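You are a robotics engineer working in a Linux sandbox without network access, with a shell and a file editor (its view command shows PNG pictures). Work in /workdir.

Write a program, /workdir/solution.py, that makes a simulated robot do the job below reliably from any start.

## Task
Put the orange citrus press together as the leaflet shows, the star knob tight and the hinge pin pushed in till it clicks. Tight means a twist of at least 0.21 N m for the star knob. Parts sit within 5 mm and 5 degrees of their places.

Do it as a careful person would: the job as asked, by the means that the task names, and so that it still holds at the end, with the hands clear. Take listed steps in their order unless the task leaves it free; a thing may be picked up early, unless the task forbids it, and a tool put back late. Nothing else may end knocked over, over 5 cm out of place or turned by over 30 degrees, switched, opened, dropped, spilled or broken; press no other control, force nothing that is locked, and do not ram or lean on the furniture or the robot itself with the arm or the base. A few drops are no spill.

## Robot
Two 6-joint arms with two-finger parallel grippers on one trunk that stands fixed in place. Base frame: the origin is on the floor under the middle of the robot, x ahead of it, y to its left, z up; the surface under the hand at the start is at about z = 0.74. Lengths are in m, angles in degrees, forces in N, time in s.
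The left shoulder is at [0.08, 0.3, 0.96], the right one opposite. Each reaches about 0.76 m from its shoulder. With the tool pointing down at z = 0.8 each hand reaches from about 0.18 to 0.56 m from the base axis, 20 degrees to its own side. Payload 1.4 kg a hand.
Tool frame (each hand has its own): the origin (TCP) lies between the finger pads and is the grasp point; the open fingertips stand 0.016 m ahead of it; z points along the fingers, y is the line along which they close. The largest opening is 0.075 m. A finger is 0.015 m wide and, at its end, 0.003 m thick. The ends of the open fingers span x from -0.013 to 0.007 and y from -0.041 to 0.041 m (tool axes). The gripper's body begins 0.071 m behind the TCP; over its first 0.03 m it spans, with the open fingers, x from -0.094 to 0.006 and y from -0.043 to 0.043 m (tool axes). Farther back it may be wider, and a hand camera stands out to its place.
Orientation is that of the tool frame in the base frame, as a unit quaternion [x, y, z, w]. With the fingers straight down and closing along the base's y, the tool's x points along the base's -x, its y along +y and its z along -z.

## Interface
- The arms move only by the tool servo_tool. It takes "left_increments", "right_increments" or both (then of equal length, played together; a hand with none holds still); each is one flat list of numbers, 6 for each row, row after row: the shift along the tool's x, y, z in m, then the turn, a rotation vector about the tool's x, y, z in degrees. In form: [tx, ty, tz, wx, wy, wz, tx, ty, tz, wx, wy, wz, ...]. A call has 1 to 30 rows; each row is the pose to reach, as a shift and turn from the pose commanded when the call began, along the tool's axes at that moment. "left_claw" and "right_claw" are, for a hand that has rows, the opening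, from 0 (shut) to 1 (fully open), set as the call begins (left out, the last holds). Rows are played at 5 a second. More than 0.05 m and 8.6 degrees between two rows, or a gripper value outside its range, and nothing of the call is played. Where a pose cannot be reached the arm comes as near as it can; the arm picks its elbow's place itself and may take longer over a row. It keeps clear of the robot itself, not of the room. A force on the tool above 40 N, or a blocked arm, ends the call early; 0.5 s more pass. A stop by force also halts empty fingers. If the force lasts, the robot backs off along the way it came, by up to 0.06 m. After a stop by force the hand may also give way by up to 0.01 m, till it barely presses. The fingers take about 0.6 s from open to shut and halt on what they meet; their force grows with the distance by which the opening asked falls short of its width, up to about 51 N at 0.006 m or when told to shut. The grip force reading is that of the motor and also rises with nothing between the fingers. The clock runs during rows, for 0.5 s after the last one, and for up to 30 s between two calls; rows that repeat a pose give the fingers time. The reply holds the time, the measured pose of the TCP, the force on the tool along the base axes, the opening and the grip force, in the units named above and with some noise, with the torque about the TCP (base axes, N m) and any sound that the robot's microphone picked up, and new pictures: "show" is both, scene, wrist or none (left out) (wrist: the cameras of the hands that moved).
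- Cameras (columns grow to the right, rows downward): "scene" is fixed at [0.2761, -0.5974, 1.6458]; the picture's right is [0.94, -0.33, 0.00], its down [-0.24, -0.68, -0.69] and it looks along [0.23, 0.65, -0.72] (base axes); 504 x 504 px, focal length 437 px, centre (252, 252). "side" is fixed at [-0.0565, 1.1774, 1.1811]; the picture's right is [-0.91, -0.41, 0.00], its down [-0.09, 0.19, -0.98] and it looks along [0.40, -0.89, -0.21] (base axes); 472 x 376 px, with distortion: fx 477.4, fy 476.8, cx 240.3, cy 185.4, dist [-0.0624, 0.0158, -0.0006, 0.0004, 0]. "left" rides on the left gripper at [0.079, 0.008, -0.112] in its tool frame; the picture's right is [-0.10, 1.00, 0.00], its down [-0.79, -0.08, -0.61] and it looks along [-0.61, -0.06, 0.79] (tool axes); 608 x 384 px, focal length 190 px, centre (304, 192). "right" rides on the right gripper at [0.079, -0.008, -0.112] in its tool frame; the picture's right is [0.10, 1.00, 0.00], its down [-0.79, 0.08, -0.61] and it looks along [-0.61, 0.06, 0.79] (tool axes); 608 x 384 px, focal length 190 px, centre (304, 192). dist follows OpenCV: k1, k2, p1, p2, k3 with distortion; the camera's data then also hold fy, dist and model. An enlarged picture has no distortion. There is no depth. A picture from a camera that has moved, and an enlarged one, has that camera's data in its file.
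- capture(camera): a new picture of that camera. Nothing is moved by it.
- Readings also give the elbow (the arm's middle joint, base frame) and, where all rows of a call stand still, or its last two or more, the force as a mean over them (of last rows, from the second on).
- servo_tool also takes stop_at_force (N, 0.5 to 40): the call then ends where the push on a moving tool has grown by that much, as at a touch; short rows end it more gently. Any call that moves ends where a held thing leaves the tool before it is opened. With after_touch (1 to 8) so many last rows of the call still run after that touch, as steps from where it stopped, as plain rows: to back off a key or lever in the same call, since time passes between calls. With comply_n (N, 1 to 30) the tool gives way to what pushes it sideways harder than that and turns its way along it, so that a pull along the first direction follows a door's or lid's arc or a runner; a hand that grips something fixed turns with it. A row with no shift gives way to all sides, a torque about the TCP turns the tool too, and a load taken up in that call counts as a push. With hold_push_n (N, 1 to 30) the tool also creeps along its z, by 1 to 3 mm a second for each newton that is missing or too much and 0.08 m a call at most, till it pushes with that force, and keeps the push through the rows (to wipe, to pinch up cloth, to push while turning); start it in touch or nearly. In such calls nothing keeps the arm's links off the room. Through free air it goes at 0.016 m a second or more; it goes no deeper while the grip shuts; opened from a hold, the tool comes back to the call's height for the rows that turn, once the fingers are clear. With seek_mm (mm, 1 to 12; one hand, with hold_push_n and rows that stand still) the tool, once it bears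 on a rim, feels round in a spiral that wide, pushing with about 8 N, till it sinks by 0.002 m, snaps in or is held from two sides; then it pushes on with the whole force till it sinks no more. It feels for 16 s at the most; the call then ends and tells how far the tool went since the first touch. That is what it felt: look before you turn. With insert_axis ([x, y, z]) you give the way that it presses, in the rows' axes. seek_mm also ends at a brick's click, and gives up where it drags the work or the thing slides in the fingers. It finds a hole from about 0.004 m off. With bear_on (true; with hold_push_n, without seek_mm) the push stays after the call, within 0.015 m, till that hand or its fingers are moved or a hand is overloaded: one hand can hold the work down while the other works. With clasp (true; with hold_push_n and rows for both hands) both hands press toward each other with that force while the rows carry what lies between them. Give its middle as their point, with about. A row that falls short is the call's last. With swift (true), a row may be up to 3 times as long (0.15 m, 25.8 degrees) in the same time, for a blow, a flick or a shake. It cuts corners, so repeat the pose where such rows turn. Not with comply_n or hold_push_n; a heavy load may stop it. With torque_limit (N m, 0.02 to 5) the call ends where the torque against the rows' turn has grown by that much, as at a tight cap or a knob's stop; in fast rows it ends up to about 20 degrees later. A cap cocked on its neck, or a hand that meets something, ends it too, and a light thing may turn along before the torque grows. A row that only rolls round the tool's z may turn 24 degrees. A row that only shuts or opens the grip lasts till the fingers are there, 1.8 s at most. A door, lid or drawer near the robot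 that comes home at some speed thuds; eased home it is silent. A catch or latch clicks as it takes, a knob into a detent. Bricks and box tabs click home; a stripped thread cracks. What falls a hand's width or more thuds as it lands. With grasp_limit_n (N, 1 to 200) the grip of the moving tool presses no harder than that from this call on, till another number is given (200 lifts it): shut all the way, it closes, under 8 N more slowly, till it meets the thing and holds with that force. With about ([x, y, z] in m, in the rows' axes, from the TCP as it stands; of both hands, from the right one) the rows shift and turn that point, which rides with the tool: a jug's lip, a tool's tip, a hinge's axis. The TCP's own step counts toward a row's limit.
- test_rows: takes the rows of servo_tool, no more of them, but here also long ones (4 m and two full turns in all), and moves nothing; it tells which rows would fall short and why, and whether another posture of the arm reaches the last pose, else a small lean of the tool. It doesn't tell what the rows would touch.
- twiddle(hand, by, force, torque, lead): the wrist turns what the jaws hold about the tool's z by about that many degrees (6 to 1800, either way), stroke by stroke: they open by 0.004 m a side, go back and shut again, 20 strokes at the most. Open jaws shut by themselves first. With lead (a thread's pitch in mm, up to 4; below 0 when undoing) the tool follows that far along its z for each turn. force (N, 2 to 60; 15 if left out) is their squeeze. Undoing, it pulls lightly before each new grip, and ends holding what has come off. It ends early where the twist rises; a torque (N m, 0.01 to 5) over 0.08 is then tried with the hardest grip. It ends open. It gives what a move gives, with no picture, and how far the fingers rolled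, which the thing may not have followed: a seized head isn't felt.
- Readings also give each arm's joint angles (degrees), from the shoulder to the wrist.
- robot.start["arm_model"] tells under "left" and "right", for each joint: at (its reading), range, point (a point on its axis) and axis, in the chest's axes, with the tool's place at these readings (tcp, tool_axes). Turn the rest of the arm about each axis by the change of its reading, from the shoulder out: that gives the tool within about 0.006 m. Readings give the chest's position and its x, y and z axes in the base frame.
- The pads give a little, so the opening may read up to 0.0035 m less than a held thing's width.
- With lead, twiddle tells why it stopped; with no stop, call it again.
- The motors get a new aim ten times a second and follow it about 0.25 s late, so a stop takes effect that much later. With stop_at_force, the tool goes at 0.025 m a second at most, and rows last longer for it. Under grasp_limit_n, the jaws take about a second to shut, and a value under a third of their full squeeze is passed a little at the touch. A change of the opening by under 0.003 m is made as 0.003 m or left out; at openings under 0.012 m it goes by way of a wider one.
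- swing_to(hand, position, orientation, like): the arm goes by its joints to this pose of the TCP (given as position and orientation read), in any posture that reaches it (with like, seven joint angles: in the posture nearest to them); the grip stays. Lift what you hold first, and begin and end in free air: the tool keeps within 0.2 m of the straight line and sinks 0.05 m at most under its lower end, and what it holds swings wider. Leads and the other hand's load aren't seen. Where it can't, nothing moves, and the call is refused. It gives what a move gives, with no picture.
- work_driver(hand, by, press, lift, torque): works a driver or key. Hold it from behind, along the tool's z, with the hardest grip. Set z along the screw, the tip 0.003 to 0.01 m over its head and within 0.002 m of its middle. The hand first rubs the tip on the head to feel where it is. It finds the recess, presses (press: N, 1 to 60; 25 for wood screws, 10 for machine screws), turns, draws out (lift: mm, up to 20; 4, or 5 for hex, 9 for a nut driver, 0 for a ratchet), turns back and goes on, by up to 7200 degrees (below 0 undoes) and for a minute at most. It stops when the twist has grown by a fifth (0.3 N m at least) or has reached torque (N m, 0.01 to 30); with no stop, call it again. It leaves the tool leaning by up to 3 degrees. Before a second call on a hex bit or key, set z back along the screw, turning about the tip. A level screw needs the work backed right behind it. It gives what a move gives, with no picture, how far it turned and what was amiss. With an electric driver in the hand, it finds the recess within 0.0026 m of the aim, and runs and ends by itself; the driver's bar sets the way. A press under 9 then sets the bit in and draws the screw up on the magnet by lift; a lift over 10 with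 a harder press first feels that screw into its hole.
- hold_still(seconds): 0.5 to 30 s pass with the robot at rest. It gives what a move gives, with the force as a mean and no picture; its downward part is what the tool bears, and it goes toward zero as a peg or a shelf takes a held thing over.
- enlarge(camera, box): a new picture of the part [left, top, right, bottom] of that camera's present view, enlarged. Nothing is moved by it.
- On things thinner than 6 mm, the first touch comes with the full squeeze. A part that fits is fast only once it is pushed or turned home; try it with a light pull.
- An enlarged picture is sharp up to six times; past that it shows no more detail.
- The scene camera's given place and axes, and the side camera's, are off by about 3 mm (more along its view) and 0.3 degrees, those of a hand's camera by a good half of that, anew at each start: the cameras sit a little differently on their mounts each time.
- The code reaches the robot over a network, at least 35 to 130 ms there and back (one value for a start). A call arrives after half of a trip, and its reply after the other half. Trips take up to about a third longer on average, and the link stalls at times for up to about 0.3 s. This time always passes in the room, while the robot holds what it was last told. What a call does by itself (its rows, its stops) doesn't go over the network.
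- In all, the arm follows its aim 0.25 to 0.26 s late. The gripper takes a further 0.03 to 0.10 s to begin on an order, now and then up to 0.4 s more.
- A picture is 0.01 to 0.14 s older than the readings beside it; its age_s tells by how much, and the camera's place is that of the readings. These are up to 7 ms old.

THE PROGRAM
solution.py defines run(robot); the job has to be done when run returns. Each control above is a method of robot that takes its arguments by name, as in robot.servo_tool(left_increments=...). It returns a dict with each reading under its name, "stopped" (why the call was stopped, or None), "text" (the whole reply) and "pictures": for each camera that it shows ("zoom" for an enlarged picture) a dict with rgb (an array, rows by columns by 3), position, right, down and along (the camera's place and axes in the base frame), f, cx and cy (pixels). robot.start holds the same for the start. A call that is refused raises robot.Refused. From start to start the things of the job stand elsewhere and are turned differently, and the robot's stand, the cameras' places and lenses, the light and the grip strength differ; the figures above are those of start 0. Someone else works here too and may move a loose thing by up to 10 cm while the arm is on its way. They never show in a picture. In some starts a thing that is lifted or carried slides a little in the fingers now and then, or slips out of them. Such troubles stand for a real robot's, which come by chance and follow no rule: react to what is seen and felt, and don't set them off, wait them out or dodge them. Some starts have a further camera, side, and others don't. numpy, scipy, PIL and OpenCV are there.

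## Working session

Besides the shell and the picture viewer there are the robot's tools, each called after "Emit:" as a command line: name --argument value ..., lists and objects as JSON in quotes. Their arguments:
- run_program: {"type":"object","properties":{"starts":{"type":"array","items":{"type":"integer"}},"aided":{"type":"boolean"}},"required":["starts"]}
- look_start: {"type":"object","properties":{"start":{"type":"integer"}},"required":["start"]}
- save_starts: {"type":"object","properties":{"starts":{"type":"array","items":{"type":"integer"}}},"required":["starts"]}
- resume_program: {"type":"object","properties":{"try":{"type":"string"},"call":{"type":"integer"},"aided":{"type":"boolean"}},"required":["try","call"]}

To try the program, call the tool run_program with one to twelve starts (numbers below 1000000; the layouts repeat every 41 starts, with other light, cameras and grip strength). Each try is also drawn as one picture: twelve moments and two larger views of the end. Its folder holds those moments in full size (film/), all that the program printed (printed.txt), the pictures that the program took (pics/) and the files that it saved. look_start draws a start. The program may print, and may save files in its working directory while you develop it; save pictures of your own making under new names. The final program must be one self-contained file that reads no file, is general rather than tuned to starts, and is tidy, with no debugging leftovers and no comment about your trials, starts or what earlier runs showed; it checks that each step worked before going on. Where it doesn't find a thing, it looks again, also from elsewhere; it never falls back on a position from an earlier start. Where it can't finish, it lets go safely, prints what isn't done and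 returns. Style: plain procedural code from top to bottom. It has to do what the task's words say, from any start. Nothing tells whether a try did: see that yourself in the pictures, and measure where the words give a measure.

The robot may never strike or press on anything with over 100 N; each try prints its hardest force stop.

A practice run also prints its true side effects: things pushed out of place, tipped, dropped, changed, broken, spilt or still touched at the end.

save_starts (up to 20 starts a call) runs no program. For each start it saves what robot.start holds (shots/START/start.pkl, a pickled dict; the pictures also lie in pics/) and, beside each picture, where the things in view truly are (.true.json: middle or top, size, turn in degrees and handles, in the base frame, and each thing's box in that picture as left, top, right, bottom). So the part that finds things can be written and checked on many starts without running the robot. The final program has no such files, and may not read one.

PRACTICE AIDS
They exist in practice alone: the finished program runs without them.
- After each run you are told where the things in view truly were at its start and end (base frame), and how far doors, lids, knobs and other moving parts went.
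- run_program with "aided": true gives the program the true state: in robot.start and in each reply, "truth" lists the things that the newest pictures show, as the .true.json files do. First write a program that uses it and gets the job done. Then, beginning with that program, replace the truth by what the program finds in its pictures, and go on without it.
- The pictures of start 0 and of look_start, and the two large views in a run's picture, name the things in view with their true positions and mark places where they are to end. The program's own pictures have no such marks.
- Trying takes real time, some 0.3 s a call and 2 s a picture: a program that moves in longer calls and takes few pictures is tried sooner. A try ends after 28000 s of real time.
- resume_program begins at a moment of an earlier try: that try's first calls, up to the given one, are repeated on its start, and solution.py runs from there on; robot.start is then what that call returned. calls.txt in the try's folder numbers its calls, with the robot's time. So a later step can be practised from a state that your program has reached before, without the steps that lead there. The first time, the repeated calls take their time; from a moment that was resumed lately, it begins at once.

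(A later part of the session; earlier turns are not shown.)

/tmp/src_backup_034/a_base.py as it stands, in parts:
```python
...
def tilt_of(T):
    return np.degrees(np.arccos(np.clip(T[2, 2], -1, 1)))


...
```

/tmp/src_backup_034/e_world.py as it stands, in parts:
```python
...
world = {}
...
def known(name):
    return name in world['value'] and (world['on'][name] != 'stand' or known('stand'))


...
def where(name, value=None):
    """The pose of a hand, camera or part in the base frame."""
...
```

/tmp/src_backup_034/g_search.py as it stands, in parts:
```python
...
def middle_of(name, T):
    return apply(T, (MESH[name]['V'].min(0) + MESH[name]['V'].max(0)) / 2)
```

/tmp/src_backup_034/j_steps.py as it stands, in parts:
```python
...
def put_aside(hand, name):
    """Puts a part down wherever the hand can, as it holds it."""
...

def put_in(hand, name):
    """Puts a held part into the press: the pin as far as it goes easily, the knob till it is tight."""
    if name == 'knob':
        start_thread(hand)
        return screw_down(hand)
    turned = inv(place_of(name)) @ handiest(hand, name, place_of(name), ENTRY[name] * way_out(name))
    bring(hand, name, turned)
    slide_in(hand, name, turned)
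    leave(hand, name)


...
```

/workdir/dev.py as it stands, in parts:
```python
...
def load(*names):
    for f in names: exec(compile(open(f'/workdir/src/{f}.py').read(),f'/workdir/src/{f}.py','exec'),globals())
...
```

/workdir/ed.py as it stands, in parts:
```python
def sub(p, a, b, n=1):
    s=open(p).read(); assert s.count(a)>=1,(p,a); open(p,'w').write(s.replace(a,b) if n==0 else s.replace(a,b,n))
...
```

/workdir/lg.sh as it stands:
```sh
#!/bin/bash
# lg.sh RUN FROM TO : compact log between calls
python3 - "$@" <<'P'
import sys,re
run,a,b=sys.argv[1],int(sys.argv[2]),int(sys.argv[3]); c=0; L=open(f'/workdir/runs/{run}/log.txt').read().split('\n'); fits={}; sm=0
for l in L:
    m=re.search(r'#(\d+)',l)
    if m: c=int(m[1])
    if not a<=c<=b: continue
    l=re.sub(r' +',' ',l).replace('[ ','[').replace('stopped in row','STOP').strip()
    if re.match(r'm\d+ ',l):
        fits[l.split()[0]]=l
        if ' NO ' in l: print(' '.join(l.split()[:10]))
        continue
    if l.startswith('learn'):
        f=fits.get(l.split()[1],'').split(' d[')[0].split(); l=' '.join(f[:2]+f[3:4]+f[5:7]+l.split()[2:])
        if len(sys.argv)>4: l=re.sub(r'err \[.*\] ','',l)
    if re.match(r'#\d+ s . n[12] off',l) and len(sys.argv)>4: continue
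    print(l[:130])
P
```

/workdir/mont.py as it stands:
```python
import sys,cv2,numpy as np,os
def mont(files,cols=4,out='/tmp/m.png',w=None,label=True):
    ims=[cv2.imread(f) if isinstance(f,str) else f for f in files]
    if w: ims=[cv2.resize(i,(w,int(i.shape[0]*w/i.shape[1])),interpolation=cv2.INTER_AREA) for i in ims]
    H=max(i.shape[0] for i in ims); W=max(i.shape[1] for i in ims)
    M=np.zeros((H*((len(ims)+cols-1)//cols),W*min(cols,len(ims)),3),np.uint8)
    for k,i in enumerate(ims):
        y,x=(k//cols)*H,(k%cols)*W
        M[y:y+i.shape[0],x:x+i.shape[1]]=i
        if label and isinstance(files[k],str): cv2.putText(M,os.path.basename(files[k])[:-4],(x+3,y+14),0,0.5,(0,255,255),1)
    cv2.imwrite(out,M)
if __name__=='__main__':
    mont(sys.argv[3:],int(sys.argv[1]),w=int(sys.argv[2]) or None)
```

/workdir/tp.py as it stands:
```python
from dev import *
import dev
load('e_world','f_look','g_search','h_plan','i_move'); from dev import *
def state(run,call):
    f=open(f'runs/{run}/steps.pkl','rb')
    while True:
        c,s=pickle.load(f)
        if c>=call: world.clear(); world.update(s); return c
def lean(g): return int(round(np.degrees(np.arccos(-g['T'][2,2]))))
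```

View /workdir/runs/034_start287/film.png

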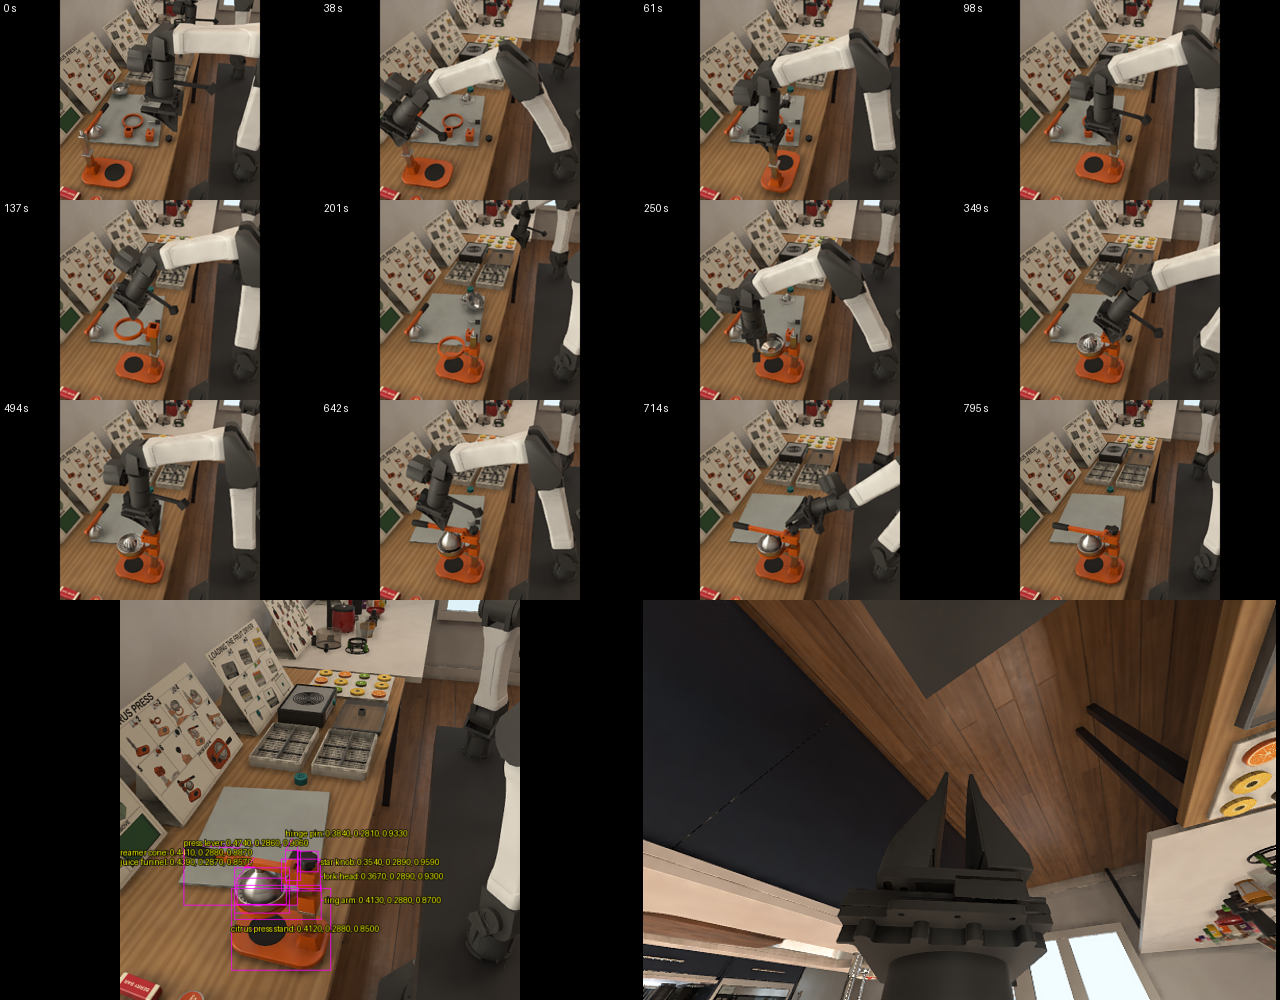

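```bash
cd /workdir; ./lg.sh 034_start300 266 292 | cut -c1-170; ./lg.sh 034_start300 425 446 | cut -c1-170
```

```text
#266 s l n3 on w=44 200 off [-0.3 -0.6 -0.2] 0.3 F[-1 1 1] tq-0.01 w44.5
#267 s l n6 off [2.1 -1.5 -0.5] 0.2 F[1 2 -1] tq-0.04 w44.5
m250 #268 ring sc0.54 ev16 off 1.0 0.5 0.9
m251 #268 stand sc0.66 ev29
m252 #268 head sc0.76 ev28 off 0.0 0.6 1.4
next_step() #268
take(right knob lean60 w30) #268
#269 s l n21 off [-2.3 -0.4 -1.2] 0.6 F[0 0 2] tq0.03 w44.5
#270 s r n20 w=50 off [0.2 0.2 1.5] 0.8 F[2 -1 1] tq-0.03 w50.4
#271 s r n19 on w=50 off [0.4 -1. 2. ] 0.8 F[0 1 1] tq-0.02 w50.4
m254 #272 r knob NO sc0.00 ev-4 su0 co0.00 len99
m255 #272 r knob~ NO sc0.00 ev-4 su0 co0.00 len99
m256 #272 r knob NO sc0.00 ev-4 su0 co0.00 len99
TROUBLE the star knob is not where it was
recover() #272
#273 s r n3 on w=50 200 off [0.3 -1.1 2. ] 0.8 F[0 0 2] tq-0.02 w50.4
#274 s r n6 off [0.6 0.9 -0.3] 0.4 F[0 0 -2] tq-0.03 w50.4
look_below(right) #274
find(right . knob . 0.45) #275
m259 #276 r knob NO sc0.38 ev3 su3 co1.00 len103
m260 #276 r knob NO sc0.26 ev2 su1 co0.90 len102
m263 #276 r knob NO sc0.35 ev4 su1 co0.89 len104
m264 #276 r knob NO sc0.29 ev3 su1 co0.95 len105
m265 #276 r knob NO sc0.21 ev1 su1 co1.00 len103
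m266 #276 r knob NO sc0.30 ev2 su2 co0.87 len105
m267 #276 r knob NO sc0.27 ev1 su3 co0.95 len106
m268 #276 r knob NO sc0.63 ev3 su10 co0.95 len105
m269 #276 r knob NO sc0.44 ev2 su6 co0.93 len104
m270 #276 r knob NO sc0.31 ev3 su1 co0.92 len105
m271 #276 r knob NO sc0.32 ev1 su4 co0.97 len107
m272 #276 r knob NO sc0.22 ev0 su2 co0.93 len98
m273 #276 r knob NO sc0.33 ev2 su3 co0.93 len107
m274 #276 r knob NO sc0.27 ev1 su2 co0.95 len107
m275 #276 r knob NO sc0.26 ev1 su2 co0.75 len105
m276 #276 r knob NO sc0.29 ev3 su0 co0.95 len106
m277 #276 r knob NO sc0.30 ev0 su4 co0.92 len108
m278 #276 r knob NO sc0.28 ev2 su1 co0.96 len99
m279 #276 r knob NO sc0.28 ev3 su1 co0.79 len105
m280 #276 r knob NO sc0.37 ev-6 su12 co0.95 len102
m257 #276 knob sc0.80 ev16
cpu 4.2s
next_step() #276
take(right knob lean0 w30) #276
#277 s r n11 w=50 off [0.4 2.1 1.2] 0.5 F[-4 -2 0] tq0.00 w50.4
m281 #278 knob sc0.85 ev16
#279 s r n5 16 off [0.4 1.3 0.7] 0.3 F[0 0 1] tq0.01 w50.4
#280 s r n1 off [-0.3 0.2 -0.3] 0.2 F[0 1 1] tq-0.06 w50.4
#281 s r n3 on w=0 200 off [-0.3 0.2 -0.3] 0.2 F[-1 -1 1] tq0.01 w31.2
#282 s r n1 on off [-0. -0.3 -0.2] 0.0 F[-1 0 2] tq-0.01 w31.2
#283 s r n5 off [-0.3 -0.8 -2.2] 0.3 F[-1 0 -1] tq-0.01 w31.2
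m283 #284 knob sc0.90 ev10
put_down(right knob . .) #284
#285 s r n23 off [-1.4 1.5 1.7] 0.7 F[1 1 -1] tq0.01 w31.2
m285 #286 knob sc0.92 ev12
#287 s r n4 off [-0.5 0.4 0.8] 0.2 F[0 -1 1] tq-0.01 w31.2
#288 s r n5 12 off [-1.2 -0.1 2.1] 0.3 F[0 0 8] tq0.02 w31.2
#289 s r n1 on off [-0.2 0.3 0.4] 0.0 F[2 2 5] tq0.04 w31.2
#290 s r n3 on w=43 200 off [-0. 0.5 1.2] 0.2 F[1 0 1] tq-0.01 w43.2
#291 s r n5 off [-0.1 -0.5 -4.7] 0.4 F[1 2 -2] tq0.04 w43.2
m287 #292 knob sc0.86 ev17
next_step() #292
take(left knob lean0 w30) #292
#425 s l n3 on w=23 200 off [3.1 -3.1 3.8] 1.6 F[0 0 0] tq0.01 w23.1
#426 s l n6 off [1.8 -1.4 0.9] 0.8 F[2 -2 -2] tq0.05 w23.1
m345 #427 lever sc0.54 ev35
next_step() #427
take(left lever lean20 w11) #427
#428 s l n8 w=31 off [-1.1 -0.4 0.7] 0.3 F[-3 3 -1] tq0.03 w31.2
m347 #429 lever sc0.65 ev61
#430 s l n6 16 off [-1.1 1.5 0.4] 0.6 F[2 0 0] tq-0.03 w31.2
#431 s l n2 off [-0.7 0.7 -0.4] 0.4 F[-3 3 0] tq-0.01 w31.2
#432 s l n1 off [1. 0.4 -0. ] 0.2 F[-4 3 0] tq0.01 w31.2
#433 s l n1 off [0.6 -1.2 -0.1] 0.4 F[-1 1 1] tq-0.02 w31.2
#434 s l n3 on w=0 200 off [0.4 -1.3 -0.2] 0.2 F[1 0 2] tq-0.01 w11.2
#435 s l n1 on off [-0. -0.3 -0.1] 0.1 F[-2 3 1] tq-0.01 w11.2
#436 s l n5 off [-0.5 -0.2 -4.6] 0.4 F[0 0 -3] tq-0.02 w2.3
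m349 #437 l lever NO sc0.09 ev-9 su5 co0.80 len310
m350 #437 lever~ sc0.53 ev10
bring(left lever .) #437
#438 s l n11 off [-10.3 -145.9 -168.2] 34.0 F[1 -1 -2] tq-0.01 w0.0 STOP 1 (left hand): the held thing left the tool; the commande
TROUBLE the left arm was stopped on its way
recover() #438
#439 s l n3 on w=20 200 off [0.2 0.2 -1.1] 0.2 F[-1 0 -1] tq0.00 w20.0
#440 s l n6 off [0.1 0.1 -1.6] 0.2 F[1 1 -2] tq0.01 w20.0
look_below(left) #440
find(left . lever . 0.45) #441
m352 #442 l lever NO sc0.28 ev16 su4 co0.90 len602
m357 #445 l lever NO sc0.29 ev17 su4 co0.78 len698
m351 #442 lever sc0.54 ev45
next_step() #445
take(left lever lean20 w11) #445
#446 s l n2 w=31 off [-0.3 -0.3 2.4] 0.3 F[-4 4 -2] tq-0.06 w30.9
```

```bash
cd /workdir; ./lg.sh 034_start290 56 135 q | cut -c1-170
```

```text
m77 #56 stand sc0.66 ev76
next_step() #56
take(left ring lean45 w33) #56
#57 s l n18 w=53 off [-2.6 -0.6 -0.8] 0.9 F[1 0 2] tq0.08 w52.8
m80 #58 ring~ sc0.70 ev48
m82 #60 ring~ sc0.71 ev50
m83 #62 ring sc0.69 ev47
#63 s l n6 16 off [0.1 -0.9 4.8] 0.7 F[-5 2 2] tq-0.05 w52.8
#65 s l n3 on w=0 200 off [0.4 -0.8 0.5] 0.3 F[-4 2 0] tq-0.07 w32.7
#66 s l n1 on off [0.2 0.1 0. ] 0.2 F[0 0 2] tq-0.01 w32.7
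#67 s l n5 off [-1.3 2.1 -5.5] 0.6 F[-2 2 -2] tq-0.07 w32.7
m85 #68 ring sc0.75 ev20
put_down(left ring . .) #68
#69 s l n11 off [-2.3 1.6 -2.2] 1.0 F[4 -5 -4] tq-0.08 w32.7
m87 #70 ring sc0.72 ev19
#71 s l n4 off [1.1 -1.7 4.2] 0.2 F[-2 2 0] tq-0.02 w32.7
#73 s l n5 12 off [1.6 -1.4 2.8] 0.7 F[0 2 3] tq0.01 w32.7
#74 s l n2 on off [0.9 -0.1 0.4] 0.2 F[-2 3 1] tq-0.03 w32.7
#75 s l n3 on w=45 200 off [0.6 -0. 0.5] 0.2 F[0 0 0] tq0.03 w44.7
#76 s l n6 off [2. -2.7 -0.1] 1.0 F[3 -3 -2] tq-0.04 w44.7
m89 #77 ring sc0.72 ev41
next_step() #77
take(right ring lean30 w11) #77
#78 s l n21 off [-4.3 2.3 -1.8] 1.0 F[-2 0 -3] tq0.03 w44.7
#79 s l n20 on off [-6.3 -3.1 -3. ] 0.4 F[-1 2 1] tq0.01 w44.7
#80 s r n26 w=31 off [-1.1 -3.3 -2.1] 0.5 F[-4 -2 1] tq0.04 w30.9
m91 #81 ring sc0.80 ev97
m94 #83 ring~ sc0.79 ev96
#84 s r n6 16 off [-0.3 -1.2 -0.2] 0.4 F[-3 -1 2] tq0.02 w30.9
#86 s r n3 on w=0 200 off [1. 0.7 -0. ] 0.3 F[-2 0 2] tq0.01 w7.8
#87 s r n1 on off [0.1 0.9 0.1] 0.1 F[-4 -1 2] tq0.02 w7.8
#88 s r n5 off [-1.8 -1.6 -3.5] 0.6 F[0 1 -3] tq-0.04 w7.8
m96 #89 ring~ sc0.83 ev99
put_aside(right ring) #89
put_down(right ring .) #89
#90 s r n5 off [0.5 -0.9 2. ] 0.2 F[2 0 -1] tq-0.01 w7.8
m97 #91 ring sc0.82 ev90
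#92 s r n4 off [0.9 0.1 1.1] 0.2 F[0 0 0] tq-0.03 w7.8
#93 s r n5 12 off [1.1 0.3 2.3] 0.2 F[-1 0 7] tq-0.05 w7.8
#94 s r n1 on off [0.4 -0.1 0.4] 0.0 F[-4 -1 3] tq-0.01 w7.8
#95 s r n3 on w=20 200 off [0.6 -0.9 1.2] 0.2 F[0 0 0] tq-0.02 w19.8
#96 s r n6 off [1.1 2.7 -3.3] 1.2 F[5 1 -1] tq0.05 w19.8
m99 #97 ring sc0.76 ev90
next_step() #97
take(right ring lean30 w11) #97
#98 s r n2 w=31 off [-0.7 -1.4 -0.4] 0.8 F[0 1 0] tq-0.05 w30.6
m102 #99 ring~ sc0.79 ev96
#100 s r n6 16 off [0.5 0.7 3.2] 0.5 F[-2 0 2] tq-0.01 w30.6
#104 s r n3 on w=0 200 off [-0.1 0.6 -1.1] 0.3 F[2 0 0] tq0.02 w8.1
#105 s r n1 on off [-0.1 0. -0.3] 0.0 F[2 1 0] tq0.02 w8.1
#106 s r n5 off [-1.9 -0.8 -3.3] 0.5 F[-2 0 -2] tq0.00 w7.8
m103 #107 ring sc0.80 ev83
bring(right ring .) #107
#108 s r n19 off [-2.2 -1.3 0.6] 0.6 F[3 3 2] tq0.03 w7.8
m105 #109 ring sc0.70 ev75
#110 s r n5 off [1.9 -0.6 2.2] 0.7 F[-2 -4 -2] tq0.05 w7.8
line_up(right ring . 0.113) #110
m107 #111 ring sc0.66 ev69 off 120.2 2.1 0.7
m109 #111 stand sc0.69 ev39
TROUBLE the ring arm has slid so far in the fingers that it cannot be fitted
recover() #111
#112 s r n1 on off [0.7 -0.6 -0.4] 0.2 F[2 2 -2] tq0.00 w7.8
find_in_hand(right ring) #113
m111 #114 r ring NO sc0.14 ev-6 su4 co0.48 len674
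m112 #114 r ring NO sc0.11 ev-7 su4 co0.45 len465
m113 #114 r ring NO sc0.07 ev-13 su1 co0.41 len644
m114 #114 r ring NO sc0.05 ev-11 su1 co0.11 len522
m115 #114 r ring NO sc0.08 ev-12 su1 co0.40 len612
m116 #114 r ring NO sc0.06 ev-14 su1 co0.32 len667
m117 #114 r ring NO sc0.09 ev-10 su1 co0.21 len634
m118 #114 r ring NO sc0.10 ev-10 su2 co0.36 len503
m110 #114 ring sc0.61 ev63 off 118.4 4.0 1.8
next_step() #114
put_aside(right ring) #114
put_down(right ring .) #114
#115 s r n25 off [-1.6 3.6 1.5] 0.6 F[-6 -1 0] tq-0.04 w7.8
m119 #116 ring sc0.81 ev89
#117 s r n4 off [1.8 1.4 0.7] 0.4 F[1 0 1] tq-0.01 w7.8
#119 s r n5 12 off [0.1 -1.1 0.9] 0.0 F[0 0 0] tq-0.06 w7.8
#120 s r n1 on off [-0.2 -0.5 -0.1] 0.0 F[0 0 0] tq-0.02 w7.8
#121 s r n3 on w=20 200 off [0. -0.1 -0.1] 0.0 F[-1 0 1] tq-0.02 w19.8
#122 s r n6 off [2.1 0.8 -0.5] 0.7 F[4 0 -1] tq0.03 w19.8
m121 #123 ring sc0.76 ev91
next_step() #123
take(right ring lean30 w11) #123
#124 s r n2 w=31 off [-1.4 -1.3 -0.9] 0.6 F[3 1 0] tq-0.03 w30.9
m124 #125 ring~ sc0.78 ev94
#126 s r n6 16 off [0.4 -0. 1.7] 0.1 F[-3 0 1] tq-0.01 w30.9
#128 s r n3 on w=0 200 off [1. 0.4 0.6] 0.1 F[-4 0 2] tq-0.07 w7.8
#129 s r n1 on off [0.5 0.4 0.7] 0.1 F[-3 0 -1] tq-0.01 w7.8
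#130 s r n5 off [-2.3 -0.9 -4.4] 0.5 F[0 0 -3] tq0.00 w7.8
m125 #131 ring sc0.81 ev87
put_aside(right ring) #131
put_down(right ring .) #131
m127 #133 ring sc0.81 ev90
#134 s r n4 off [-0.4 -0.3 2.3] 0.3 F[-3 0 0] tq0.04 w7.8
```

```bash
cd /workdir; cat > tkn.py <<'EOF'
from tp import *
import sys
for run,call,true in (('034_start300',268,(0.308,-0.271)),('034_start290',358,(0.454,-0.236)),('034_start307',245,(0.357,-0.182))):
    f=open(f'runs/{run}/steps.pkl','rb'); seen=None
    while True:
        try: c,s=pickle.load(f)
        except EOFError: break
        world.clear(); world.update(s)
        if known('knob') and world['on']['knob'] is None or known('knob') and c<call+30:
            m=middle_of('knob',where('knob')).round(3); t=round(tilt_of(where('knob')))
            if (tuple(m),t)!=seen: print(run,c,m,t,'true',true)
            seen=(tuple(m),t)
        if c>call+30: break
EOF
python3 tkn.py; grep -n "find(scene . knob" -A6 runs/034_start300/log.txt | head -30 | cut -c1-150; python3 mont.py 2 600 runs/034_start300/v272.jpg runs/034_start300/v275.jpg
```

```text
034_start300 25 [ 0.309 -0.274  0.766] 97 true (0.308, -0.271)
034_start300 104 [ 0.308 -0.275  0.766] 97 true (0.308, -0.271)
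034_start300 178 [ 0.308 -0.274  0.766] 97 true (0.308, -0.271)
034_start300 276 [ 0.362 -0.25   0.761] 1 true (0.308, -0.271)
034_start300 292 [0.308 0.007 0.763] 1 true (0.308, -0.271)
034_start290 26 [ 0.457 -0.241  0.765] 101 true (0.454, -0.236)
034_start290 280 [ 0.456 -0.242  0.765] 101 true (0.454, -0.236)
034_start290 325 [ 0.456 -0.243  0.765] 101 true (0.454, -0.236)
034_start290 366 [ 0.454 -0.239  0.762] 0 true (0.454, -0.236)
034_start290 384 [ 0.38  -0.065  0.763] 1 true (0.454, -0.236)
034_start307 26 [ 0.353 -0.191  0.765] 94 true (0.357, -0.182)
034_start307 103 [ 0.353 -0.19   0.765] 94 true (0.357, -0.182)
034_start307 151 [ 0.353 -0.189  0.765] 94 true (0.357, -0.182)
034_start307 185 [ 0.353 -0.19   0.765] 94 true (0.357, -0.182)
034_start307 206 [ 0.353 -0.189  0.765] 94 true (0.357, -0.182)
034_start307 253 [ 0.351 -0.184  0.761] 2 true (0.357, -0.182)
034_start307 274 [0.386 0.017 0.761] 1 true (0.357, -0.182)
50:find(scene . knob . 0.3) #24
51-  m27 #25 s knob ok sc0.84 ev15 su2 co0.95 len98 d[ 2.1 -2.5  4.4][0.8 0.7 2.1] 0.1s
52-  m28 #25 s knob ok sc0.54 ev9 su1 co0.87 len99 d[-0.7 -1.1  1.1][-5.6 -1.  -4.6] 0.1s
53-  m29 #25 s knob ok sc0.84 ev15 su2 co1.00 len98 d[-5.2  0.4 -3.1][  4.8   7.3 -13.5] 0.1s
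54-  m30 #25 s knob ok sc0.38 ev6 su0 co0.99 len103 d[-1.2 -1.  -0. ][-3.2  1.3 -1.5] 0.1s
55-  m31 #25 s knob ok sc0.41 ev6 su0 co0.94 len99 d[-1.6 -0.3  1.4][ 2.   1.1 10.5] 0.1s
56-  m32 #25 s knob ok sc0.84 ev13 su4 co0.95 len101 d[ 3.1 -4.5  4.7][ 0.8  0.8 24.8] 0.1s
```

View /tmp/m.png

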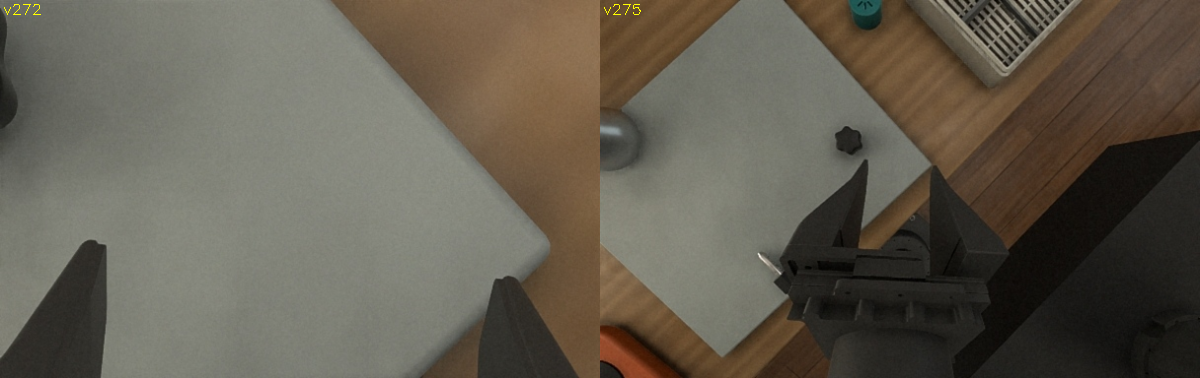

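```bash
cd /workdir; for d in runs/034_*; do echo -n "$(basename $d): "; awk '/^screw_down/{s=1} s&&/ on 0.2| on True 0.2| 0.2 off/{match($0,/tq[-0-9.]+/); printf "%s ", substr($0,RSTART+2,RLENGTH-2)} /^tighten/{printf "| "; t=1; next} t&&/n2 on/{match($0,/tq[-0-9.]+/); printf "%s ", substr($0,RSTART+2,RLENGTH-2)} t&&/w=60/{t=0} /^next_step/{s=0}' $d/log.txt; grep -h "EXTRA" $d/log.txt | cut -c1-60 | sort | uniq -c | tr '\n' ';'; echo; done
```

```text
034_start287: 0.07 0.10 0.03 0.04 0.04 0.06 0.08 0.04 0.09 0.05 0.03 0.08 0.11 0.09 0.08 0.05 -0.14 | 0.22 0.26 0.38 0.43 0.45 0.58 0.59       1    EXTRA heard snap;
034_start290: 0.11 0.05 0.06 0.04 0.05 0.06 0.03 0.08 0.06 0.09 0.06 0.06 0.09 0.07 0.07 0.08 -0.05 | 0.28 0.29 0.36 0.40 0.43 0.56 0.59       1    EXTRA heard snap;
034_start291: 0.08 0.03 0.06 0.09 0.03 0.08 0.13 0.04 0.05 0.05 0.06 0.08 0.06 0.05 0.06 0.05 -0.05 | 0.19 0.31 0.36 0.43 0.45 0.52 0.68       1    EXTRA heard snap;
034_start293: 0.05 0.06 0.07 0.13 0.09 0.08 0.07 0.05 0.07 0.07 0.04 0.01 0.07 0.08 0.11 0.07 -0.10 | 0.16 0.30 0.41 0.44 0.48 0.48       1    EXTRA heard snap;
034_start296: 0.02 0.04 0.07 0.08 0.07 0.02 0.06 0.02 0.06 0.07 0.03 0.09 0.06 0.04 0.03 0.06 -0.12 | 0.17 0.33 0.38 0.49 0.52       1    EXTRA heard snap;
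034_start300: 0.08 0.03 0.04 0.04 0.06 0.04 0.06 0.05 0.06 0.11 0.02 0.02 0.04 0.04 0.06 0.03 -0.10 | 0.20 0.26 0.30 0.36 0.45 0.53 0.54       1    EXTRA heard snap;
034_start302: 0.08 0.06 0.06 0.08 0.04 0.06 0.08 0.02 0.06 0.04 0.09 0.07 0.05 0.05 0.07 0.03 -0.08 | 0.20 0.34 0.41 0.41 0.54 0.64       1    EXTRA heard snap;
034_start304: 0.05 0.05 0.05 0.06 0.06 0.08 0.09 0.08 0.08 0.07 0.06 0.03 0.08 0.13 0.07 0.06 -0.07 | 0.20 0.22 -0.02 -0.05 -0.07 -0.14 -0.15 | 0.31 0.34 0.40 0.45 0.53 0.68       1    EXTRA heard snap;
034_start305: 0.06 0.07 0.06 0.03 0.07 0.05 0.08 0.06 0.06 0.11 0.09 0.11 0.06 0.05 0.08 0.05 -0.11 | 0.18 0.18 0.30 0.35 0.45 0.57 0.63       1    EXTRA heard snap;
034_start306: 0.09 0.09 0.08 0.08 0.06 0.09 0.06 0.08 0.02 0.07 0.09 0.04 0.07 0.04 0.09 0.21 -0.10 | 0.15 0.31 0.40 0.40 0.52 0.60       1    EXTRA heard snap;      6    EXTRA left hand out of reach, approached as far as the ar;
034_start307: 0.03 0.05 0.08 0.06 0.12 0.10 0.03 0.08 0.04 0.06 0.07 0.05 0.06 0.08 0.10 0.07 -0.20 | 0.16 0.27 0.31 0.35 0.46 0.52       1    EXTRA heard snap;
034_start308: 0.09 0.03 0.09 0.05 0.11 0.05 0.07 0.05 0.10 0.10 0.03 0.01 0.04 0.04 0.08 0.04 -0.03 | 0.22 0.39 0.39 0.49 0.51       1    EXTRA heard snap;
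```

```bash
cd /workdir; cat > /tmp/e1.py <<'EOF'
from ed import sub
sub('src/j_steps.py','''        put_in(hand, name)
    else:
        put_aside(hand, name)
''','''        put_in(hand, name)
    else:
        world['tried'] += 2 * world['tried'][-1:]
        put_aside(hand, name)
''')
EOF
PYTHONPATH=. python3 /tmp/e1.py; ./mk.sh y_debug.py; grep -n "tried" src/[a-w]*.py
```

```text
2630 ../solution.py
src/e_world.py:165:                 aim={}, heard=0, fast=set(), drags=0, troubles=0, troubled=False, tried=[], empty=[],
src/h_plan.py:265:    for tried_name, tried_hand, T in world['tried']:
src/h_plan.py:266:        if tried_name == name:
src/h_plan.py:268:            first.reshape(2, -1)[HANDS.index(tried_hand)] += 0.7 * np.array(like)
src/j_steps.py:14:    if name not in set(MATE) & {tried[0] for tried in world['tried']} or not known('stand') or not in_press(MATE[name]):
src/j_steps.py:78:    world['far'] = max(reach, world['far'] if world['tried'] else 0)
src/j_steps.py:170:    world['tried'].append((name, hand, grasp['T']))
src/j_steps.py:732:        world['tried'] += 2 * world['tried'][-1:]
```

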